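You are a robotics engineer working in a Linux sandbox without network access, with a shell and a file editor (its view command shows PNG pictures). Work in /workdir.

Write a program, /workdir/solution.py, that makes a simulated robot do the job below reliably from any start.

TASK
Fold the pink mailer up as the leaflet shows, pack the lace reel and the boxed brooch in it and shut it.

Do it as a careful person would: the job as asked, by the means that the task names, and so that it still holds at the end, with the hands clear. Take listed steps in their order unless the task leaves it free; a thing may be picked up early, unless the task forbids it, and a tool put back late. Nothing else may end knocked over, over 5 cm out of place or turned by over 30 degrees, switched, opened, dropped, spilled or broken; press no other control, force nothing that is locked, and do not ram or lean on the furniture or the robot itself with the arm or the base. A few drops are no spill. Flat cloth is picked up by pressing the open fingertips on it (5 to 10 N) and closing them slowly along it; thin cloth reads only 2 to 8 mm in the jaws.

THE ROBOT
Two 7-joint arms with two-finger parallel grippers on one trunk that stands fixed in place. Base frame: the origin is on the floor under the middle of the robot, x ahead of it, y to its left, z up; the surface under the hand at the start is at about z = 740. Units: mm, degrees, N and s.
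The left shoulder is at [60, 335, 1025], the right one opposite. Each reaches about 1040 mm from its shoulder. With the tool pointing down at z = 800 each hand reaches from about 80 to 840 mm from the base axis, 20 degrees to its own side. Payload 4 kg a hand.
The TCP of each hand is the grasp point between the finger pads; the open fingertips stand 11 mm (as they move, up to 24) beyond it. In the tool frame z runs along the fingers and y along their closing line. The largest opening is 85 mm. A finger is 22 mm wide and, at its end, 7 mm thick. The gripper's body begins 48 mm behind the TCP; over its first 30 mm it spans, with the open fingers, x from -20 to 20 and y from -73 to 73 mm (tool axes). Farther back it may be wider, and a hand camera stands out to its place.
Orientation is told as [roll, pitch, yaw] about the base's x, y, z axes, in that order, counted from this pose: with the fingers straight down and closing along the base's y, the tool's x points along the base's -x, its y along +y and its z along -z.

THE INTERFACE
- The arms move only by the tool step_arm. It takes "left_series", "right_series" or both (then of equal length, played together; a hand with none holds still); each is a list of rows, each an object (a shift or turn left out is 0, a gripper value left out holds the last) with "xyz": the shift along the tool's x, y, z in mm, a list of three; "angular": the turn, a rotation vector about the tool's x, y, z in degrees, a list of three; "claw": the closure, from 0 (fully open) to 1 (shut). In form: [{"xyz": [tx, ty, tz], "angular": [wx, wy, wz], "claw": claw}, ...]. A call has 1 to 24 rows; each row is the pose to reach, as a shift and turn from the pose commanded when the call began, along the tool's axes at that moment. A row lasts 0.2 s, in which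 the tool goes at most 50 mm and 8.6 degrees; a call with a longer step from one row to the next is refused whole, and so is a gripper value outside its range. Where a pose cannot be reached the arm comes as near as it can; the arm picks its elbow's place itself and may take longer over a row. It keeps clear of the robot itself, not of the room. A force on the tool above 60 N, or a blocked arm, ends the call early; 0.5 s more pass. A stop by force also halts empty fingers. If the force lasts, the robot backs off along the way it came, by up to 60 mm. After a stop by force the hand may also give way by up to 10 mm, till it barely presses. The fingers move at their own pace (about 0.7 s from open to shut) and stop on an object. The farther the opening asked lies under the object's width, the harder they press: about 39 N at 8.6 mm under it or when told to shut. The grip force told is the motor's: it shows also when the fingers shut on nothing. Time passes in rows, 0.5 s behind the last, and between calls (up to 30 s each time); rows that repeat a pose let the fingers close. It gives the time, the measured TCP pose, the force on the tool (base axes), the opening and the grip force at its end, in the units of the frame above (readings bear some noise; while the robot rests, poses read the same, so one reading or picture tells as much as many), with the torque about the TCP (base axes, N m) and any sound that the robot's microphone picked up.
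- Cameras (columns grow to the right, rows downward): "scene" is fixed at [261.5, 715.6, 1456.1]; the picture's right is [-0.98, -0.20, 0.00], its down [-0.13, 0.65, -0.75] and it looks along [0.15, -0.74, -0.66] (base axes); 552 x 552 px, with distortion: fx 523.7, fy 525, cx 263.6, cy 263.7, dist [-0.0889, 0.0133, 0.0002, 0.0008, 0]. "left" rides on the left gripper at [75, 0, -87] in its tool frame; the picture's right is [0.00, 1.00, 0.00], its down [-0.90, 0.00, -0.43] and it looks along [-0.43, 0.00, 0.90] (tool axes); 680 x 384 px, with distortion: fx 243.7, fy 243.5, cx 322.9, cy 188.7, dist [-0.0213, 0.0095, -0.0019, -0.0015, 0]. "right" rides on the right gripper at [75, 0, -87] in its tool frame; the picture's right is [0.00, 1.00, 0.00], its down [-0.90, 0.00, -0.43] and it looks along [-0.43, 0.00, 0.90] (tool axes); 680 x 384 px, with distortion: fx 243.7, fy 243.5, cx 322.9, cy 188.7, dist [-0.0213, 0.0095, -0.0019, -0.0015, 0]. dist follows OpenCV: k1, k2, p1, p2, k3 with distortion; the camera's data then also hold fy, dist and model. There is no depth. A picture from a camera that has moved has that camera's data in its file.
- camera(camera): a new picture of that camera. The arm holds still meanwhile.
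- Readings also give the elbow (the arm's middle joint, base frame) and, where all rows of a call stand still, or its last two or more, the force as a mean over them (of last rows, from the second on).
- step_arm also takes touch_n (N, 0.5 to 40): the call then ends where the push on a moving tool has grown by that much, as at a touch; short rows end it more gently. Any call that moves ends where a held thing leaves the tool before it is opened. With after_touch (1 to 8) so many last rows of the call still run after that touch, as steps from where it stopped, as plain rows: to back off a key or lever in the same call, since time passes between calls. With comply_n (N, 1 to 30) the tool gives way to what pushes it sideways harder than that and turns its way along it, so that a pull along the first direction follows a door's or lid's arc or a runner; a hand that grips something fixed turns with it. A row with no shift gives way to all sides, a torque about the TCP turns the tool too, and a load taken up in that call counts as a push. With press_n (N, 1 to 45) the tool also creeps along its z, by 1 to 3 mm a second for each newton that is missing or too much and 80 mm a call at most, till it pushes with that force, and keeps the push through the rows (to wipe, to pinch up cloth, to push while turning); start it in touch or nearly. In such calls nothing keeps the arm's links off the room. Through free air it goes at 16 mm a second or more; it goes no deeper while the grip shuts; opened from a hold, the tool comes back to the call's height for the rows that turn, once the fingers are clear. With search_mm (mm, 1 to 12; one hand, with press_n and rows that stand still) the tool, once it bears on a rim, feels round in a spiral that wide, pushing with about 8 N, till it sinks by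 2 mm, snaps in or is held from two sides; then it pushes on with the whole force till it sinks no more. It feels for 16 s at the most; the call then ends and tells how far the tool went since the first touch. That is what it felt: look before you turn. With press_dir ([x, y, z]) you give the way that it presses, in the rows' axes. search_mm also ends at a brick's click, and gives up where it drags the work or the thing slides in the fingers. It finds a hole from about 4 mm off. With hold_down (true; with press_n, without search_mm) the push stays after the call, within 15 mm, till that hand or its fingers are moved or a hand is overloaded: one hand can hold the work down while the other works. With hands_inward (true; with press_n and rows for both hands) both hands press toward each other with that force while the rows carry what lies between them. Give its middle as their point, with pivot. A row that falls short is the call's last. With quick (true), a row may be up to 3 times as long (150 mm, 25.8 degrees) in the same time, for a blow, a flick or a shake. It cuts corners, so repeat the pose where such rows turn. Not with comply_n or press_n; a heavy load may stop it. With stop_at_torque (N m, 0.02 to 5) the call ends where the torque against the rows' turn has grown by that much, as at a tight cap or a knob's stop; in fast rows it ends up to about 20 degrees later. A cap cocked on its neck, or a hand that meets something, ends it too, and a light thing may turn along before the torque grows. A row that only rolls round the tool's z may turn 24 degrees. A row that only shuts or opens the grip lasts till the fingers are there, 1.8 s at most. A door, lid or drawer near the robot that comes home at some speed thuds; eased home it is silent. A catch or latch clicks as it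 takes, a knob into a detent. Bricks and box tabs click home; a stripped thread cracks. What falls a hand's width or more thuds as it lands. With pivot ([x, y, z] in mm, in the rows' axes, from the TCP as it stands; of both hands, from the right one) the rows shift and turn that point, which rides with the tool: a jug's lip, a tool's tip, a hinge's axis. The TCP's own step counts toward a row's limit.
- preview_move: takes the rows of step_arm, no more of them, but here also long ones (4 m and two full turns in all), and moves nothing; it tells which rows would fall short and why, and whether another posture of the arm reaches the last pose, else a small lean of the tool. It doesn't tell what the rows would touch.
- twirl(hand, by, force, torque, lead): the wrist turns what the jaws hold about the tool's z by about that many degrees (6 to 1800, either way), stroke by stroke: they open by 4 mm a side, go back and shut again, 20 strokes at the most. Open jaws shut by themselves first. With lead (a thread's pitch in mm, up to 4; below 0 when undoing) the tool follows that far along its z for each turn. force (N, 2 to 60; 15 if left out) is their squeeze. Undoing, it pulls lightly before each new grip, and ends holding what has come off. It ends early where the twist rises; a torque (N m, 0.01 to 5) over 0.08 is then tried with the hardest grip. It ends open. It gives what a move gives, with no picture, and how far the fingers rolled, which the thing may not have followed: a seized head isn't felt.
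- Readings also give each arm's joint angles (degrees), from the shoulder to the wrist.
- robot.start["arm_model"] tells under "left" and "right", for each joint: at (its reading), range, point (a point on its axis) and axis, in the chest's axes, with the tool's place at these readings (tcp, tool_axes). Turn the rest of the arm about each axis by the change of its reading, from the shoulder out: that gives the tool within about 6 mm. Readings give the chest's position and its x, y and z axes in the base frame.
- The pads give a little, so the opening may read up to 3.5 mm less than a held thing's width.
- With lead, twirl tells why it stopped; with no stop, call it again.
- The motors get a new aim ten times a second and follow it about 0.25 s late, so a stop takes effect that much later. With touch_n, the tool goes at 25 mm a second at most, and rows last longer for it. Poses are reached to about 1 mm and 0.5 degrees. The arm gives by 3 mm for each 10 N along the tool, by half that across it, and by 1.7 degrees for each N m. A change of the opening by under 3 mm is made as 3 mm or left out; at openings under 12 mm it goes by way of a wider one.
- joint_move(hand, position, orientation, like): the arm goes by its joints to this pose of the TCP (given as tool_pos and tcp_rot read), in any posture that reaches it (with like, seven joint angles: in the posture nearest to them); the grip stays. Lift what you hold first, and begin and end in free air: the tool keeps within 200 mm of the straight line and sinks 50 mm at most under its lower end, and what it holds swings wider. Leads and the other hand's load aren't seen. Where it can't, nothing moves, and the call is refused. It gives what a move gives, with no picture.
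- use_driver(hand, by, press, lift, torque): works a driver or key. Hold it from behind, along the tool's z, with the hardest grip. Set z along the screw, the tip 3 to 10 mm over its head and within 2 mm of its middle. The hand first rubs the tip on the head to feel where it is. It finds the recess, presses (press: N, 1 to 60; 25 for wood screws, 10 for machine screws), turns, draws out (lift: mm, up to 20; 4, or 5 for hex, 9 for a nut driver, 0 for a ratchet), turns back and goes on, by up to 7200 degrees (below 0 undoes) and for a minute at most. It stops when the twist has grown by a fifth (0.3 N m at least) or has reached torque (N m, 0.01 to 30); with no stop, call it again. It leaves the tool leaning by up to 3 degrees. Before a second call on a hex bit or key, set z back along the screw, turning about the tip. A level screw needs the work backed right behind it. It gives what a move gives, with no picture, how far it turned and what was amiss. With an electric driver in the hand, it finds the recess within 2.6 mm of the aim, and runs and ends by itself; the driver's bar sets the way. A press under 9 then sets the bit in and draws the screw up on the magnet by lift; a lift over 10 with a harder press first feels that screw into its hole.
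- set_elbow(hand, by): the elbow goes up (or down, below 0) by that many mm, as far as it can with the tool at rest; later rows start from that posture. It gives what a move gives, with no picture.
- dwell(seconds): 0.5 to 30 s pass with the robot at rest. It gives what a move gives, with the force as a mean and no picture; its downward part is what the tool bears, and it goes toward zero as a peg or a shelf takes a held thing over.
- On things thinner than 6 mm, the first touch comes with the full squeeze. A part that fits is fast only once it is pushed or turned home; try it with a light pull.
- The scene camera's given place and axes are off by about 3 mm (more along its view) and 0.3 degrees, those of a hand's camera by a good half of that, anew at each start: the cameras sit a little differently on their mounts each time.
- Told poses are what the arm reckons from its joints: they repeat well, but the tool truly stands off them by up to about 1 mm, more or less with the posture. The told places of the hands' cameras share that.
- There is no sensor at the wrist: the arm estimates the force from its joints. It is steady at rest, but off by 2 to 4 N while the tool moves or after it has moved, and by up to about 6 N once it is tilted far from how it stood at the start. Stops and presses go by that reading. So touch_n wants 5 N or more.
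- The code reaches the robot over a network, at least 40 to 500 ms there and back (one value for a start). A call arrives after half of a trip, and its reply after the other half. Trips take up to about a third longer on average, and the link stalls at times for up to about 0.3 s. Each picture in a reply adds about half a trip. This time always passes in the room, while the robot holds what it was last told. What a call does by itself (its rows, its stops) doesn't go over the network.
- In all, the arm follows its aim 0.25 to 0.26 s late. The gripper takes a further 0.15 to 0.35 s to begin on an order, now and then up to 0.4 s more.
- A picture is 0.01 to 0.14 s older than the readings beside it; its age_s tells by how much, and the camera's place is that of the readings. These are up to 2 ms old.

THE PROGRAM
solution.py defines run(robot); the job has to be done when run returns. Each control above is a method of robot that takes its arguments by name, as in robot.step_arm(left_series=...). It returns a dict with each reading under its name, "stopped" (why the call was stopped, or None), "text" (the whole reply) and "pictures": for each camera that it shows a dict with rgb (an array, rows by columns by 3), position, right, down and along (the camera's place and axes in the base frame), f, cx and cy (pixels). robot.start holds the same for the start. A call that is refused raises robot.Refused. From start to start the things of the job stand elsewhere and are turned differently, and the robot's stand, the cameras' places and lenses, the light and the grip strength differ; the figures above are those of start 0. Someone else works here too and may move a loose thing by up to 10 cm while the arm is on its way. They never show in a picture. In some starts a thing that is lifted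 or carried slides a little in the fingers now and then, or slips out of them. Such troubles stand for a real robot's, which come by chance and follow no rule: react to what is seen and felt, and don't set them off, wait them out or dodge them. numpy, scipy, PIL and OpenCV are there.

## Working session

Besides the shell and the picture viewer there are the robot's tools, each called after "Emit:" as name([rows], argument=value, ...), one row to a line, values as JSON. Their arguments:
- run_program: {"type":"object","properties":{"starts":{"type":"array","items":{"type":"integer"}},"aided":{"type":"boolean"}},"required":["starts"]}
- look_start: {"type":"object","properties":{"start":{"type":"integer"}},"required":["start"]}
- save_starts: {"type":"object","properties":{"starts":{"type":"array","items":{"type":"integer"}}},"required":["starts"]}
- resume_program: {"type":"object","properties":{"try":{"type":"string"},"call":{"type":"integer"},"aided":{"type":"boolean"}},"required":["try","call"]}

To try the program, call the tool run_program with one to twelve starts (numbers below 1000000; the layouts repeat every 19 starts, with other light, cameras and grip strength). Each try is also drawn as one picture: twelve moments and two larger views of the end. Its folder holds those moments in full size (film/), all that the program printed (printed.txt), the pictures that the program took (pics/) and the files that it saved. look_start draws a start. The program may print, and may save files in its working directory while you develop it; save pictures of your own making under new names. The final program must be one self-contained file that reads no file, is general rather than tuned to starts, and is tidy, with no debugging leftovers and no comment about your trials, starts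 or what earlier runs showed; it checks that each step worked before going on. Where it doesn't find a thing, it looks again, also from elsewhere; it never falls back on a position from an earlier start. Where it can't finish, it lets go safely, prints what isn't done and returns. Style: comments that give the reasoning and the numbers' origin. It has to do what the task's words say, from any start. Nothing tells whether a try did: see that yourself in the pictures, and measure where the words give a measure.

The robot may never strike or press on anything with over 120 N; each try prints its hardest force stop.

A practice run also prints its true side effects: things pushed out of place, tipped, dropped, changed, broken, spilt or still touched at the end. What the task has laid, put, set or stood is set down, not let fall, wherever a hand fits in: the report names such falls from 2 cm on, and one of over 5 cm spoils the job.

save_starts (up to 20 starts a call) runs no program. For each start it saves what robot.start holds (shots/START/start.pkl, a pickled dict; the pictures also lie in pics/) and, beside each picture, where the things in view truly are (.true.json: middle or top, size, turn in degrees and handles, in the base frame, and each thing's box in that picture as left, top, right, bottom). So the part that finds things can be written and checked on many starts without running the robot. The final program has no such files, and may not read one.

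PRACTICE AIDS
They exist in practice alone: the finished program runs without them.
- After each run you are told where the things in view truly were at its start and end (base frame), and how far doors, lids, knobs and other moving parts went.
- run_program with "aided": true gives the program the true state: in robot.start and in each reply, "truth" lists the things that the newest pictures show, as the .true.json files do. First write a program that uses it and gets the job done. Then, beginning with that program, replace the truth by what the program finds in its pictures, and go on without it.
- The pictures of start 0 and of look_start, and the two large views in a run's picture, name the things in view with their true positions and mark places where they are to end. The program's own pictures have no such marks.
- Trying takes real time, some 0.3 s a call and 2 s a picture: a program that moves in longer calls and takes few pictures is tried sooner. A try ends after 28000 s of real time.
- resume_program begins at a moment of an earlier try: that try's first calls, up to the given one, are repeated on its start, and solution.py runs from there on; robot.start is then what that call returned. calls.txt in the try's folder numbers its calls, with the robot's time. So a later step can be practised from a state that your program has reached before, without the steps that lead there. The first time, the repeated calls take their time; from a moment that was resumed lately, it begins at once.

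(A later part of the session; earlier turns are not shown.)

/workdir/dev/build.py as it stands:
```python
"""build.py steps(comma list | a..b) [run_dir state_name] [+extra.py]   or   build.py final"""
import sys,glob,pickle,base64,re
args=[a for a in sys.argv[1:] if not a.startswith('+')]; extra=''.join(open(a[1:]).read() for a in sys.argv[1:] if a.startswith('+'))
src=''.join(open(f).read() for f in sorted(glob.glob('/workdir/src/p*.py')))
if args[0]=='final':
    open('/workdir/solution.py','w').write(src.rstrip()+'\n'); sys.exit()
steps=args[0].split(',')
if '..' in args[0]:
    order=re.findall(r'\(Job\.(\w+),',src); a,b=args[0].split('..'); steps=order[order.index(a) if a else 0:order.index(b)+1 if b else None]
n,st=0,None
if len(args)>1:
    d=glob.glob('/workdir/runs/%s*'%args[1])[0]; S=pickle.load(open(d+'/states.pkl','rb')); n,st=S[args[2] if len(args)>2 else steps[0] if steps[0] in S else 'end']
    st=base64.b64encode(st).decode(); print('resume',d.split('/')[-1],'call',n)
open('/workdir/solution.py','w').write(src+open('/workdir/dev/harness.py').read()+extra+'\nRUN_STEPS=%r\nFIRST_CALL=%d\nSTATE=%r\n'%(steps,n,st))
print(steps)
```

Emit:
run_program(starts=[7,9,16,4,11,17], aided=true)

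```text
start 7: the program ran to its end; ended at 373 s after 190 calls; force stops 0; side effects: none; picture: runs/089_start7/film.png
truly, at the start (base frame, mm): pink mailer middle [546.0, -148.0, 741.0], turned 36.0 degrees; lace reel middle [450.0, 214.0, 749.0], turned 71.0 degrees; pink mailer inside top [544.0, -145.0, 743.0], turned 36.0 degrees; boxed brooch middle [515.0, -442.0, 749.0], turned 169.0 degrees; pink mailer left front ear middle [512.0, -274.0, 741.0], turned to -0.0 degrees (shut 90.0, open 0.0); pink mailer left inner wall middle [398.0, -257.0, 741.0], turned to -0.0 degrees (shut 90.0, open 0.0); pink mailer tuck flap middle [402.0, 47.0, 741.0], turned to -0.0 degrees (shut 90.0, open 0.0); pink mailer right lid wing middle [525.0, 41.0, 741.0], turned to 0.0 degrees (shut 90.0, open 0.0); pink mailer left wall top middle [425.0, -237.0, 741.0], turned to -0.0 degrees (shut 90.0, open 0.0); pink mailer lid middle [448.0, -15.0, 741.0], turned to -0.0 degrees (shut 90.0, open 0.0); pink mailer left outer wall middle [454.0, -216.0, 741.0], turned to -0.0 degrees (shut 90.0, open 0.0); pink mailer right back ear middle [580.0, -21.0, 741.0], turned to 0.0 degrees (shut 90.0, open 0.0); pink mailer back wall middle [497.0, -81.0, 741.0], turned to -0.0 degrees (shut 90.0, open 0.0); pink mailer left lid wing middle [372.0, -72.0, 741.0], turned to 0.0 degrees (shut 90.0, open 0.0); pink mailer front wall middle [595.0, -214.0, 741.0], turned to 0.0 degrees (shut 90.0, open 0.0); pink mailer left back ear middle [415.0, -143.0, 741.0], turned to 0.0 degrees (shut 90.0, open 0.0)
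truly, at the end (base frame, mm): pink mailer right wall top middle [454.0, -191.0, 804.0], turned to 94.4 degrees (shut 90.0, open 0.0); pink mailer left wall top middle [456.0, -31.0, 804.0], turned to 92.6 degrees (shut 90.0, open 0.0); pink mailer right outer wall middle [454.0, -195.0, 773.0], turned to 89.6 degrees (shut 90.0, open 0.0); pink mailer left outer wall middle [456.0, -28.0, 773.0], turned to 89.6 degrees (shut 90.0, open 0.0); pink mailer right lid wing middle [456.0, -182.0, 779.0], turned to 93.1 degrees (shut 90.0, open 0.0); pink mailer left lid wing middle [458.0, -40.0, 779.0], turned to 93.0 degrees (shut 90.0, open 0.0); pink mailer right inner wall middle [454.0, -187.0, 773.0], turned to 84.9 degrees (shut 90.0, open 0.0); pink mailer left inner wall middle [456.0, -35.0, 774.0], turned to 86.8 degrees (shut 90.0, open 0.0); pink mailer lid middle [455.0, -111.0, 802.0], turned to 91.5 degrees (shut 90.0, open 0.0); pink mailer front wall middle [403.0, -110.0, 773.0], turned to 89.3 degrees (shut 90.0, open 0.0); pink mailer tuck flap middle [406.0, -110.0, 772.0], turned to 88.1 degrees (shut 90.0, open 0.0); pink mailer back wall middle [506.0, -112.0, 773.0], turned to 91.1 degrees (shut 90.0, open 0.0)
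truly, parts that move: pink mailer left front ear turns from 90 (shut) to 0 (open) degrees: -0 at the start, -38 to 159.9 on the way, 89.4 at the end; pink mailer left inner wall turns from 90 (shut) to 0 (open) degrees: -0 at the start, -0 to 110.2 on the way, 86.8 at the end; pink mailer tuck flap turns from 90 (shut) to 0 (open) degrees: -0 at the start, -0.1 to 115.7 on the way, 88.1 at the end; pink mailer right lid wing turns from 90 (shut) to 0 (open) degrees: 0 at the start, -0.2 to 167.9 on the way, 93.1 at the end; pink mailer left wall top turns from 90 (shut) to 0 (open) degrees: -0 at the start, -0 to 99.3 on the way, 92.6 at the end; pink mailer lid turns from 90 (shut) to 0 (open) degrees: -0 at the start, -0.3 to 91.5 on the way, 91.5 at the end; pink mailer left outer wall turns from 90 (shut) to 0 (open) degrees: -0 at the start, -0 to 90.3 on the way, 89.6 at the end; pink mailer right back ear turns from 90 (shut) to 0 (open) degrees: 0 at the start, 0 to 161.1 on the way, 89.4 at the end

start 9: the program ran to its end; ended at 368 s after 183 calls; force stops 0; side effects: none; picture: runs/089_start9/film.png
truly, at the start (base frame, mm): pink mailer middle [370.0, -171.0, 741.0], turned -86.0 degrees; lace reel middle [332.0, 230.0, 749.0], turned -20.0 degrees; pink mailer inside top [374.0, -171.0, 743.0], turned -86.0 degrees; boxed brooch middle [375.0, -455.0, 749.0], turned -81.0 degrees; pink mailer left inner wall middle [357.0, 12.0, 741.0], turned to -0.0 degrees (shut 90.0, open 0.0); pink mailer left wall top middle [360.0, -22.0, 741.0], turned to -0.0 degrees (shut 90.0, open 0.0); pink mailer left outer wall middle [362.0, -57.0, 741.0], turned to -0.0 degrees (shut 90.0, open 0.0); cream t-shirt middle [643.0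, -740.0, 772.0], its own corners (two of the hem, then the upper outer ends) [[564.0, -745.0, 741.0], [636.0, -736.0, 741.0], [693.0, -839.0, 741.0], [589.0, -664.0, 741.0]], the middle of its top edge [727.0, -763.0, 745.0], 21% lying open; pink mailer right inner wall middle [383.0, -355.0, 741.0], turned to -0.0 degrees (shut 90.0, open 0.0); pink mailer left back ear middle [444.0, -63.0, 741.0], turned to 0.0 degrees (shut 90.0, open 0.0); pink mailer left front ear middle [282.0, -75.0, 741.0], turned to -0.0 degrees (shut 90.0, open 0.0); pink mailer right wall top middle [381.0, -321.0, 741.0], turned to -0.0 degrees (shut 90.0, open 0.0); pink mailer left lid wing middle [527.0, -65.0, 741.0], turned to 0.0 degrees (shut 90.0, open 0.0); pink mailer right back ear middle [459.0, -268.0, 741.0], turned to 0.0 degrees (shut 90.0, open 0.0); pink mailer right lid wing middle [541.0, -254.0, 741.0], turned to 0.0 degrees (shut 90.0, open 0.0); pink mailer right outer wall middle [379.0, -286.0, 741.0], turned to -0.0 degrees (shut 90.0, open 0.0)
truly, at the end (base frame, mm): pink mailer right wall top middle [426.0, -176.0, 804.0], turned to 94.3 degrees (shut 90.0, open 0.0); pink mailer left wall top middle [429.0, -15.0, 804.0], turned to 92.2 degrees (shut 90.0, open 0.0); pink mailer right outer wall middle [426.0, -179.0, 773.0], turned to 89.6 degrees (shut 90.0, open 0.0); pink mailer left outer wall middle [429.0, -12.0, 773.0], turned to 89.6 degrees (shut 90.0, open 0.0); pink mailer right lid wing middle [428.0, -167.0, 779.0], turned to 92.9 degrees (shut 90.0, open 0.0); pink mailer right inner wall middle [426.0, -172.0, 773.0], turned to 85.0 degrees (shut 90.0, open 0.0); pink mailer left lid wing middle [430.0, -25.0, 779.0], turned to 93.7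 degrees (shut 90.0, open 0.0); pink mailer lid middle [428.0, -96.0, 802.0], turned to 91.5 degrees (shut 90.0, open 0.0); pink mailer front wall middle [376.0, -95.0, 773.0], turned to 89.2 degrees (shut 90.0, open 0.0); pink mailer tuck flap middle [379.0, -95.0, 772.0], turned to 88.1 degrees (shut 90.0, open 0.0); pink mailer back wall middle [478.0, -97.0, 773.0], turned to 91.1 degrees (shut 90.0, open 0.0)
truly, parts that move: pink mailer left inner wall turns from 90 (shut) to 0 (open) degrees: -0 at the start, -0 to 110 on the way, 87.1 at the end; pink mailer left wall top turns from 90 (shut) to 0 (open) degrees: -0 at the start, -0 to 99.5 on the way, 92.2 at the end; pink mailer left outer wall turns from 90 (shut) to 0 (open) degrees: -0 at the start, -0 to 90.4 on the way, 89.6 at the end; pink mailer right inner wall turns from 90 (shut) to 0 (open) degrees: -0 at the start, -0 to 109 on the way, 85 at the end; pink mailer left back ear turns from 90 (shut) to 0 (open) degrees: 0 at the start, 0 to 158 on the way, 89.5 at the end; pink mailer left front ear turns from 90 (shut) to 0 (open) degrees: -0 at the start, -38.8 to 166 on the way, 89.4 at the end; pink mailer right wall top turns from 90 (shut) to 0 (open) degrees: -0 at the start, -0 to 99 on the way, 94.3 at the end; pink mailer left lid wing turns from 90 (shut) to 0 (open) degrees: 0 at the start, 0 to 166.3 on the way, 93.7 at the end

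start 16: the program ran to its end; ended at 408 s after 186 calls; force stops 0; side effects: none; picture: runs/089_start16/film.png
truly, at the start (base frame, mm): pink mailer middle [348.0, 75.0, 741.0], turned -99.0 degrees; lace reel middle [335.0, 386.0, 749.0], turned -137.0 degrees; pink mailer inside top [352.0, 74.0, 743.0], turned -99.0 degrees; boxed brooch middle [368.0, -290.0, 749.0], turned 22.0 degrees; pink mailer right lid wing middle [496.0, -44.0, 741.0], turned to 0.0 degrees (shut 90.0, open 0.0); pink mailer right back ear middle [413.0, -39.0, 741.0], turned to 0.0 degrees (shut 90.0, open 0.0); pink mailer tuck flap middle [587.0, 39.0, 741.0], turned to -0.0 degrees (shut 90.0, open 0.0); pink mailer lid middle [511.0, 50.0, 741.0], turned to -0.0 degrees (shut 90.0, open 0.0); mailer leaflet middle [775.0, -19.0, 873.0], turned -96.0 degrees; pink mailer back wall middle [430.0, 63.0, 741.0], turned to -0.0 degrees (shut 90.0, open 0.0); pink mailer left inner wall middle [375.0, 257.0, 741.0], turned to -0.0 degrees (shut 90.0, open 0.0); pink mailer left lid wing middle [525.0, 144.0, 741.0], turned to 0.0 degrees (shut 90.0, open 0.0); pink mailer left back ear middle [444.0, 164.0, 741.0], turned to 0.0 degrees (shut 90.0, open 0.0); pink mailer right wall top middle [326.0, -73.0, 741.0], turned to -0.0 degrees (shut 90.0, open 0.0); pink mailer right outer wall middle [331.0, -39.0, 741.0], turned to -0.0 degrees (shut 90.0, open 0.0); pink mailer right inner wall middle [321.0, -107.0, 741.0], turned to -0.0 degrees (shut 90.0, open 0.0)
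truly, at the end (base frame, mm): pink mailer right wall top middle [427.0, -48.0, 804.0], turned to 94.3 degrees (shut 90.0, open 0.0); pink mailer left wall top middle [427.0, 113.0, 804.0], turned to 94.0 degrees (shut 90.0, open 0.0); pink mailer right outer wall middle [427.0, -51.0, 773.0], turned to 89.6 degrees (shut 90.0, open 0.0); pink mailer left outer wall middle [427.0, 116.0, 773.0], turned to 89.6 degrees (shut 90.0, open 0.0); pink mailer right lid wing middle [429.0, -37.0, 779.0], turned to 95.9 degrees (shut 90.0, open 0.0); pink mailer right inner wall middle [427.0, -44.0, 773.0], turned to 85.0 degrees (shut 90.0, open 0.0); pink mailer left lid wing middle [429.0, 103.0, 779.0], turned to 93.6 degrees (shut 90.0, open 0.0); pink mailer lid middle [428.0, 32.0, 802.0], turned to 91.5 degrees (shut 90.0, open 0.0); pink mailer front wall middle [375.0, 32.0, 773.0], turned to 89.2 degrees (shut 90.0, open 0.0); pink mailer tuck flap middle [378.0, 32.0, 772.0], turned to 88.1 degrees (shut 90.0, open 0.0); pink mailer back wall middle [478.0, 32.0, 773.0], turned to 91.1 degrees (shut 90.0, open 0.0); mailer leaflet middle [775.0, -19.0, 873.0], turned -96.0 degrees
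truly, parts that move: pink mailer right lid wing turns from 90 (shut) to 0 (open) degrees: 0 at the start, -0.4 to 171.3 on the way, 95.9 at the end; pink mailer right back ear turns from 90 (shut) to 0 (open) degrees: 0 at the start, -0.6 to 164.3 on the way, 89.5 at the end; pink mailer tuck flap turns from 90 (shut) to 0 (open) degrees: -0 at the start, -0.1 to 115.9 on the way, 88.1 at the end; pink mailer lid turns from 90 (shut) to 0 (open) degrees: -0 at the start, -0 to 91.5 on the way, 91.5 at the end; pink mailer back wall turns from 90 (shut) to 0 (open) degrees: -0 at the start, -0 to 91.2 on the way, 91.1 at the end; pink mailer left inner wall turns from 90 (shut) to 0 (open) degrees: -0 at the start, -0 to 110.7 on the way, 85.4 at the end; pink mailer left lid wing turns from 90 (shut) to 0 (open) degrees: 0 at the start, 0 to 167.5 on the way, 93.6 at the end; pink mailer left back ear turns from 90 (shut) to 0 (open) degrees: 0 at the start, 0 to 163.9 on the way, 89.5 at the end

start 4: the program ran to its end; ended at 447 s after 184 calls; force stops 0; side effects: none; picture: runs/089_start4/film.png
truly, at the start (base frame, mm): pink mailer middle [507.0, -117.0, 741.0], turned -54.0 degrees; lace reel middle [497.0, 167.0, 749.0], turned -171.0 degrees; pink mailer inside top [510.0, -114.0, 743.0], turned -54.0 degrees; boxed brooch middle [546.0, -477.0, 749.0], turned 76.0 degrees; pink mailer left inner wall middle [399.0, 32.0, 741.0], turned to -0.0 degrees (shut 90.0, open 0.0); pink mailer left wall top middle [419.0, 5.0, 741.0], turned to -0.0 degrees (shut 90.0, open 0.0); pink mailer left back ear middle [513.0, 14.0, 741.0], turned to 0.0 degrees (shut 90.0, open 0.0); pink mailer left outer wall middle [440.0, -24.0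, 741.0], turned to -0.0 degrees (shut 90.0, open 0.0); pink mailer right inner wall middle [615.0, -265.0, 741.0], turned to -0.0 degrees (shut 90.0, open 0.0); pink mailer left lid wing middle [584.0, 57.0, 741.0], turned to 0.0 degrees (shut 90.0, open 0.0); pink mailer right front ear middle [501.0, -248.0, 741.0], turned to -0.0 degrees (shut 90.0, open 0.0); pink mailer right wall top middle [595.0, -238.0, 741.0], turned to -0.0 degrees (shut 90.0, open 0.0); pink mailer left front ear middle [381.0, -82.0, 741.0], turned to -0.0 degrees (shut 90.0, open 0.0); pink mailer back wall middle [575.0, -68.0, 741.0], turned to -0.0 degrees (shut 90.0, open 0.0); pink mailer right outer wall middle [575.0, -210.0, 741.0], turned to -0.0 degrees (shut 90.0, open 0.0); pink mailer lid middle [640.0, -20.0, 741.0], turned to -0.0 degrees (shut 90.0, open 0.0)
truly, at the end (base frame, mm): pink mailer right wall top middle [504.0, -238.0, 804.0], turned to 94.5 degrees (shut 90.0, open 0.0); pink mailer left wall top middle [500.0, -77.0, 804.0], turned to 93.6 degrees (shut 90.0, open 0.0); pink mailer right outer wall middle [504.0, -241.0, 773.0], turned to 89.6 degrees (shut 90.0, open 0.0); pink mailer left outer wall middle [500.0, -74.0, 773.0], turned to 89.6 degrees (shut 90.0, open 0.0); pink mailer right lid wing middle [506.0, -230.0, 779.0], turned to 89.7 degrees (shut 90.0, open 0.0); pink mailer right inner wall middle [504.0, -234.0, 773.0], turned to 84.8 degrees (shut 90.0, open 0.0); pink mailer left lid wing middle [502.0, -88.0, 779.0], turned to 96.1 degrees (shut 90.0, open 0.0); pink mailer left inner wall middle [500.0, -81.0, 773.0], turned to 85.8 degrees (shut 90.0, open 0.0); pink mailer lid middle [502.0, -158.0, 802.0], turned to 91.5 degrees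 (shut 90.0, open 0.0); pink mailer front wall middle [450.0, -159.0, 773.0], turned to 89.3 degrees (shut 90.0, open 0.0); pink mailer tuck flap middle [453.0, -159.0, 772.0], turned to 88.1 degrees (shut 90.0, open 0.0); pink mailer back wall middle [553.0, -156.0, 773.0], turned to 91.1 degrees (shut 90.0, open 0.0)
truly, parts that move: pink mailer left inner wall turns from 90 (shut) to 0 (open) degrees: -0 at the start, -0 to 109.3 on the way, 85.8 at the end; pink mailer left wall top turns from 90 (shut) to 0 (open) degrees: -0 at the start, -0.3 to 99.4 on the way, 93.6 at the end; pink mailer left back ear turns from 90 (shut) to 0 (open) degrees: 0 at the start, 0 to 163.3 on the way, 89.5 at the end; pink mailer left outer wall turns from 90 (shut) to 0 (open) degrees: -0 at the start, -0.6 to 90.4 on the way, 89.6 at the end; pink mailer right inner wall turns from 90 (shut) to 0 (open) degrees: -0 at the start, -0 to 109.7 on the way, 84.8 at the end; pink mailer left lid wing turns from 90 (shut) to 0 (open) degrees: 0 at the start, 0 to 170.2 on the way, 96.1 at the end; pink mailer right front ear turns from 90 (shut) to 0 (open) degrees: -0 at the start, -36.4 to 160.6 on the way, 89.4 at the end; pink mailer right wall top turns from 90 (shut) to 0 (open) degrees: -0 at the start, -0 to 99.2 on the way, 94.5 at the end

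start 11: the program ran to its end; ended at 408 s after 186 calls; force stops 0; side effects: none; picture: runs/089_start11/film.png
truly, at the start (base frame, mm): pink mailer middle [477.0, 93.0, 741.0], turned -88.0 degrees; lace reel middle [453.0, 445.0, 749.0], turned -85.0 degrees; pink mailer inside top [481.0, 93.0, 743.0], turned -88.0 degrees; boxed brooch middle [527.0, -248.0, 749.0], turned -107.0 degrees; pink mailer right inner wall middle [482.0, -90.0, 741.0], turned to -0.0 degrees (shut 90.0, open 0.0); pink mailer left inner wall middle [471.0, 277.0, 741.0], turned to -0.0 degrees (shut 90.0, open 0.0); pink mailer right wall top middle [481.0, -57.0, 741.0], turned to -0.0 degrees (shut 90.0, open 0.0); pink mailer left wall top middle [472.0, 243.0, 741.0], turned to -0.0 degrees (shut 90.0, open 0.0); pink mailer right outer wall middle [480.0, -22.0, 741.0], turned to -0.0 degrees (shut 90.0, open 0.0); pink mailer right back ear middle [561.0, -7.0, 741.0], turned to 0.0 degrees (shut 90.0, open 0.0); pink mailer left outer wall middle [473.0, 208.0, 741.0], turned to -0.0 degrees (shut 90.0, open 0.0); pink mailer left back ear middle [555.0, 198.0, 741.0], turned to 0.0 degrees (shut 90.0, open 0.0); pink mailer right front ear middle [398.0, -12.0, 741.0], turned to -0.0 degrees (shut 90.0, open 0.0); pink mailer right lid wing middle [644.0, 3.0, 741.0], turned to 0.0 degrees (shut 90.0, open 0.0); pink mailer left front ear middle [392.0, 193.0, 741.0], turned to -0.0 degrees (shut 90.0, open 0.0); pink mailer left lid wing middle [638.0, 193.0, 741.0], turned to 0.0 degrees (shut 90.0, open 0.0)
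truly, at the end (base frame, mm): pink mailer right wall top middle [451.0, -5.0, 804.0], turned to 94.2 degrees (shut 90.0, open 0.0); pink mailer left wall top middle [448.0, 156.0, 804.0], turned to 93.4 degrees (shut 90.0, open 0.0); pink mailer right outer wall middle [451.0, -8.0, 773.0], turned to 89.6 degrees (shut 90.0, open 0.0); pink mailer left outer wall middle [448.0, 159.0, 773.0], turned to 89.6 degrees (shut 90.0, open 0.0); pink mailer right lid wing middle [453.0, 5.0, 779.0], turned to 94.6 degrees (shut 90.0, open 0.0); pink mailer right inner wall middle [451.0, -1.0, 773.0], turned to 85.1 degrees (shut 90.0, open 0.0); pink mailer left lid wing middle [450.0, 147.0, 779.0], turned to 91.8 degrees (shut 90.0, open 0.0); pink mailer lid middle [450.0, 75.0, 802.0], turned to 91.5 degrees (shut 90.0, open 0.0); pink mailer front wall middle [398.0, 74.0, 773.0], turned to 89.2 degrees (shut 90.0, open 0.0); pink mailer tuck flap middle [401.0, 74.0, 772.0], turned to 88.1 degrees (shut 90.0, open 0.0); pink mailer back wall middle [501.0, 76.0, 773.0], turned to 91.1 degrees (shut 90.0, open 0.0)
truly, parts that move: pink mailer right inner wall turns from 90 (shut) to 0 (open) degrees: -0 at the start, -0 to 109.9 on the way, 85.1 at the end; pink mailer left inner wall turns from 90 (shut) to 0 (open) degrees: -0 at the start, -0 to 111.5 on the way, 85.9 at the end; pink mailer right wall top turns from 90 (shut) to 0 (open) degrees: -0 at the start, -0 to 99.4 on the way, 94.2 at the end; pink mailer left wall top turns from 90 (shut) to 0 (open) degrees: -0 at the start, -0 to 99.4 on the way, 93.4 at the end; pink mailer right outer wall turns from 90 (shut) to 0 (open) degrees: -0 at the start, -0 to 90.4 on the way, 89.6 at the end; pink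 mailer right back ear turns from 90 (shut) to 0 (open) degrees: 0 at the start, -0.4 to 163.7 on the way, 89.5 at the end; pink mailer left outer wall turns from 90 (shut) to 0 (open) degrees: -0 at the start, -0 to 90.4 on the way, 89.6 at the end; pink mailer left back ear turns from 90 (shut) to 0 (open) degrees: 0 at the start, 0 to 158.3 on the way, 89.5 at the end

start 17: the program ran to its end; ended at 442 s after 201 calls; force stops 0; side effects: none; picture: runs/089_start17/film.png
truly, at the start (base frame, mm): pink mailer middle [367.0, -170.0, 741.0], turned -107.0 degrees; lace reel middle [389.0, 207.0, 749.0], turned 157.0 degrees; pink mailer inside top [370.0, -172.0, 743.0], turned -107.0 degrees; boxed brooch middle [427.0, -451.0, 749.0], turned 83.0 degrees; pink mailer left wall top middle [410.0, -27.0, 741.0], turned to -0.0 degrees (shut 90.0, open 0.0); pink mailer left outer wall middle [400.0, -60.0, 741.0], turned to -0.0 degrees (shut 90.0, open 0.0); pink mailer left inner wall middle [420.0, 6.0, 741.0], turned to -0.0 degrees (shut 90.0, open 0.0); pink mailer left front ear middle [318.0, -49.0, 741.0], turned to -0.0 degrees (shut 90.0, open 0.0); pink mailer right lid wing middle [496.0, -309.0, 741.0], turned to 0.0 degrees (shut 90.0, open 0.0); pink mailer left back ear middle [474.0, -96.0, 741.0], turned to 0.0 degrees (shut 90.0, open 0.0); pink mailer right back ear middle [415.0, -292.0, 741.0], turned to 0.0 degrees (shut 90.0, open 0.0); pink mailer front wall middle [288.0, -146.0, 741.0], turned to 0.0 degrees (shut 90.0, open 0.0); pink mailer tuck flap middle [598.0, -241.0, 741.0], turned to -0.0 degrees (shut 90.0, open 0.0); pink mailer lid middle [524.0, -218.0, 741.0], turned to -0.0 degrees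 (shut 90.0, open 0.0); pink mailer back wall middle [446.0, -194.0, 741.0], turned to -0.0 degrees (shut 90.0, open 0.0); pink mailer left lid wing middle [551.0, -127.0, 741.0], turned to 0.0 degrees (shut 90.0, open 0.0)
truly, at the end (base frame, mm): pink mailer right wall top middle [430.0, -194.0, 804.0], turned to 94.3 degrees (shut 90.0, open 0.0); pink mailer left wall top middle [431.0, -34.0, 804.0], turned to 94.1 degrees (shut 90.0, open 0.0); pink mailer right outer wall middle [430.0, -198.0, 773.0], turned to 89.6 degrees (shut 90.0, open 0.0); pink mailer left outer wall middle [431.0, -31.0, 773.0], turned to 89.6 degrees (shut 90.0, open 0.0); pink mailer right lid wing middle [432.0, -185.0, 779.0], turned to 93.9 degrees (shut 90.0, open 0.0); pink mailer left lid wing middle [432.0, -44.0, 779.0], turned to 93.2 degrees (shut 90.0, open 0.0); pink mailer right inner wall middle [430.0, -191.0, 773.0], turned to 85.1 degrees (shut 90.0, open 0.0); pink mailer lid middle [431.0, -114.0, 802.0], turned to 91.5 degrees (shut 90.0, open 0.0); pink mailer front wall middle [378.0, -114.0, 773.0], turned to 89.2 degrees (shut 90.0, open 0.0); pink mailer back wall middle [481.0, -114.0, 773.0], turned to 91.1 degrees (shut 90.0, open 0.0); mailer leaflet middle [762.0, -151.0, 873.0], turned -84.0 degrees
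truly, parts that move: pink mailer left wall top turns from 90 (shut) to 0 (open) degrees: -0 at the start, -0 to 99.2 on the way, 94.1 at the end; pink mailer left outer wall turns from 90 (shut) to 0 (open) degrees: -0 at the start, -0 to 90.3 on the way, 89.6 at the end; pink mailer left inner wall turns from 90 (shut) to 0 (open) degrees: -0 at the start, -0 to 109.4 on the way, 85.2 at the end; pink mailer left front ear turns from 90 (shut) to 0 (open) degrees: -0 at the start, -39.8 to 161.4 on the way, 89.4 at the end; pink mailer right lid wing turns from 90 (shut) to 0 (open) degrees: 0 at the start, 0 to 167.6 on the way, 93.9 at the end; pink mailer left back ear turns from 90 (shut) to 0 (open) degrees: 0 at the start, -0.7 to 164.6 on the way, 89.5 at the end; pink mailer right back ear turns from 90 (shut) to 0 (open) degrees: 0 at the start, 0 to 162.8 on the way, 89.5 at the end; pink mailer front wall turns from 90 (shut) to 0 (open) degrees: 0 at the start, 0 to 144.1 on the way, 89.2 at the end
```

```bash
cd /workdir && dev/S 089; grep -h "hold_side_wa.* z\|hold_tuck.* z" runs/089_*/log.txt | cut -c1-130
```

```text
# 089_start11
  sights 1,0,-0/361 -0,0,0/205 -1,-2,-0/124 -1,-1,-0/182 0,2,0/111 0,1,-0/158 0,0,1/188 1,-0,-0/97 -0,0,1/98 0,0,1/186 -1,1,0/306
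  18 t62 take_posture:625 l F1,-2,1 e2 g0 r F1,1,-1 e0 g0 J[  9  23 -39  81  14  81 132]
  35 t108 take_posture:625 l F-1,2,29 e8 g0 r F-1,2,0 e1 g0 J[ 37  12  27 100 142 -68 -41] [421 73 3 t0]
  grip z26.7 G35
  80 t196 take_posture:625 l F1,0,20 e6 g3 r F-2,0,1 e6 g0 J[ 14  42  34 124 100 -74 -17]
  124 t286 take_posture:625 l F2,0,0 e1 g85 J[ 26  16  43  98 140 -83 -18] r F-1,1,1 e2 g0
  176 t385 tuck_in:1446 l F2,-1,4 e1 g51  bw=91 l=47 tf=115
  177 t387 tuck_in:1448 l F-1,-1,4 e2 g51  l=65 tf=107
      lace reel true [19.5 28.7 12. ] -82.0 0 
      boxed brooch true [-10.6 -33.8  12. ] -88.0 0 
  ALL DONE bw=91 fw=89 l=92 lbe=90 lfe=89 liw=86 llw=92 low=90 lwt=93 rbe=90 rfe=89 riw=85 rlw=95 row=90 rwt=94 tf=88
# 089_start16
  sights -0,2,0/378 1,2,0/191 0,-0,-0/143 -1,1,0/199 -1,4,0/131 1,2,0/165 1,2,0/204 2,2,-0/116 1,2,1/102 1,2,0/220 -0,2,-0/359
  18 t65 take_posture:625 l F-1,0,1 e0 g0 r F1,0,0 e1 g0 J[  2   8 -41  99   5  75 136]
  35 t111 take_posture:625 l F-2,4,29 e8 g0 r F-2,0,0 e1 g0 J[ 19  -3   6 116 148 -64 -44]
  grip z23.4 G22
  79 t200 take_posture:625 l F-1,0,14 e4 g3 r F-2,3,0 e10 g0 J[  9  42  36 127 105 -76 -12]
  133 t301 pack:1299 r F0,0,3 e1 g54    STOP stopped in row 1 (right hand): the force on the tool changed by as much as was a
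  139 t313 take_posture:625 l F-2,0,0 e1 g0 J[ -1  44  39 124 112 -81  -9] r F-2,3,-1 e0 g0
  175 t386 tuck_in:1446 l F0,-4,3 e2 g52 [428 33 0 t0] bw=91 l=46 tf=116
  176 t387 tuck_in:1448 l F-3,-2,4 e3 g52  l=65 tf=108
      lace reel true [20. 29. 12.] 134.0 0 
      boxed brooch true [ -7. -30.  12.] 90.0 0 
  ALL DONE bw=91 fw=89 l=92 lbe=90 lfe=89 liw=85 llw=94 low=90 lwt=94 rbe=90 rfe=89 riw=85 rlw=96 row=90 rwt=94 tf=88
# 089_start17
  sights 2,-0,0/386 0,0,-0/148 0,2,0/139 -0,1,1/216 -1,-2,-0/123 1,-0,0/157 1,-0,-0/189 1,-0,-1/103 1,-0,-1/100 1,-1,-0/93 0,-0,-0/199 0,-0,-0/380
  18 t71 take_posture:625 l F0,-2,-2 e1 g0 J[ 27  15 -26  89   7  77 126] r F1,0,-1 e1 g0
  35 t118 take_posture:625 l F-2,-1,-1 e1 g0 J[ 16   2 -12 110 148 -56 -57] r F1,-2,31 e9 g0
  grip z28.4 G20
  80 t209 take_posture:625 l F-2,2,-5 e5 g0 J[ 19  40  31 129  95 -70 -16] r F1,-1,14 e5 g3
  !! pack_reel did not work
  !! pack_reel did not work
  137 t320 take_posture:625 l F0,-1,-1 e0 g85 J[ 42  14  28  97 140 -66 -45] r F1,1,0 e1 g0
  154 t349 take_posture:625 l F-1,0,-1 e1 g0 J[ 18  40  31 130  94 -70 -16] r F2,2,0 e1 g0
  190 t419 tuck_in:1446 l F2,-2,2 e4 g52  l=48 tf=116
  191 t420 tuck_in:1448 l F-3,1,5 e5 g52  l=70 tf=104
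      lace reel true [22. 25. 12.] 154.0 0 
      boxed brooch true [-10. -34.  12.] 89.0 0 
  ALL DONE bw=91 fw=89 l=92 lbe=90 lfe=89 liw=85 llw=93 low=90 lwt=94 rbe=90 rfe=89 riw=85 rlw=94 row=90 rwt=94 tf=88
# 089_start4
  sights -0,-2,0/333 -2,-2,0/190 -2,1,0/129 -3,-1,0/195 -2,-2,-0/120 -2,-1,0/159 -2,0,0/182 -2,0,-0/105 -2,0,1/91 -2,0,1/189 -3,1,0/332
  18 t71 take_posture:625 l F0,0,-1 e1 g0 J[ 36  30  -7  65   4  85 138] r F3,-2,1 e1 g0
  35 t123 take_posture:625 l F1,2,1 e1 g0 J[ 44  20  28  90 138 -67 -48] r F-2,-3,30 e7 g0
  grip z24.4 G16
  79 t222 take_posture:625 l F-1,1,0 e8 g0 J[ 23  43  29 117  92 -68 -28] r F3,-1,11 e3 g3
  173 t421 tuck_in:1446 l F0,-2,2 e3 g52  bw=91 l=49 tf=110
  174 t424 tuck_in:1448 l F1,0,2 e3 g50  l=67 tf=105  STOP stopped in row 3 (left hand): the held thing left the tool; the commanded pose i
      lace reel true [22.  27.3 12. ] -169.0 0 
      boxed brooch true [-12.1 -32.6  12. ] 91.0 0 
  ALL DONE bw=91 fw=89 l=92 lbe=90 lfe=89 liw=86 llw=96 low=90 lwt=94 rbe=90 rfe=89 riw=85 rlw=90 row=90 rwt=94 tf=88
# 089_start7
  sights 0,1,-0/389 0,1,0/139 -1,3,-0/134 -1,1,-0/204 -1,0,0/105 -0,0,0/144 -0,1,0/181 0,0,-0/96 0,1,1/95 -0,1,0/187 -2,1,0/340
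  25 t70 take_posture:625 l F1,2,1 e1 g0 J[ 30  20 -13  80   5  80 136] r F-3,1,1 e2 g0
  42 t111 take_posture:625 l F0,-1,3 e1 g0 J[ 37  11  20 101 143 -64 -47] r F-5,-4,30 e8 g0
  grip z26.1 G26
  86 t194 take_posture:625 l F0,0,1 e4 g0 J[ 18  42  32 125  96 -72 -19] r F-1,0,19 e5 g3
  180 t352 tuck_in:1446 l F2,-3,3 e3 g51  bw=91 l=47 tf=116
  181 t353 tuck_in:1448 l F-2,-1,6 e3 g51  l=67 tf=105
      lace reel true [18.6 25.3 12. ] 70.0 0 
      boxed brooch true [ -9.4 -32.2  12. ] 179.0 0 
  ALL DONE bw=90 fw=89 l=92 lbe=90 lfe=89 liw=87 llw=93 low=90 lwt=93 rbe=89 rfe=89 riw=85 rlw=93 row=90 rwt=94 tf=88
# 089_start9
  sights -1,0,0/341 -1,1,0/130 -2,2,1/123 -2,-0,0/180 -2,0,-0/106 -1,0,0/154 -1,0,-0/173 -0,0,-0/99 -1,1,0/82 -1,0,0/186 -1,2,-0/299
  18 t60 take_posture:625 l F3,2,1 e1 g0 J[ 13  14 -42  92  10  77 124] r F-1,-1,-1 e1 g0
  35 t105 take_posture:625 l F3,-1,2 e0 g0 J[  2   0 -22 112 148 -58 -54] r F-4,-5,31 e9 g0
  grip z25.8 G33
  79 t188 take_posture:625 l F3,0,2 e8 g0 J[ 16  41  33 129  98 -72 -14] r F-2,-3,20 e6 g3
  173 t348 tuck_in:1446 l F5,-4,3 e3 g51  bw=91 l=48 tf=115
  174 t350 tuck_in:1448 l F1,-1,6 e4 g51  l=69 tf=104
      lace reel true [19.5 28.3 12. ] -65.0 0 
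      boxed brooch true [-10.5 -31.2  12. ] -91.0 0 
  ALL DONE bw=90 fw=89 l=92 lbe=90 lfe=89 liw=87 llw=94 low=90 lwt=92 rbe=90 rfe=89 riw=85 rlw=93 row=90 rwt=94 tf=88
157 t345 hold_tuck:1390 l F2,3,16 e1 g3 z198.6 G34 [451 75 1 t1]   
168 t367 hold_side_wa:1401 r F-4,-2,19 e3 g0 z77.8 G30    
156 t345 hold_tuck:1390 l F-1,4,15 e2 g3 z199.1 G21 [428 33 0 t1]   
167 t367 hold_side_wa:1401 r F-6,2,18 e4 g0 z77.3 G17    
171 t379 hold_tuck:1390 l F-2,4,16 e0 g3 z200.1 G20 [430 -114 0 t1]   
182 t399 hold_side_wa:1401 r F0,0,19 e3 g0 z77.9 G15    
154 t375 hold_tuck:1390 l F-4,3,10 e1 g3 z199.6 G16 [499 -156 0 t1] rlw=-0  
165 t400 hold_side_wa:1401 r F-2,-4,18 e3 g0 z77.8 G11 [502 -157 2 t0] l=-2  
161 t315 hold_tuck:1390 l F2,0,16 e2 g3 z199.0 G26    
172 t334 hold_side_wa:1401 r F-6,0,19 e3 g0 z77.8 G20    
154 t312 hold_tuck:1390 l F3,2,16 e0 g3 z199.6 G32    
165 t331 hold_side_wa:1401 r F-6,-2,19 e3 g0 z77.6 G27    
```

```bash
cd /workdir && python dev/build.py final && wc solution.py && awk 'length>120' solution.py | wc -l && grep -n -i -E "truth|debug|harness|pickle|open\(|start [0-9]|trial|earlier run" solution.py | head -20; cp solution.py cand_090.py; rm -rf src_090; cp -r src src_090; python -c "import ast;ast.parse(open('solution.py').read())"; python -m pyflakes solution.py 2>&1 | head
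```

```text
 1563 10925 82308 solution.py
0
python3.13: No module named pyflakes
```

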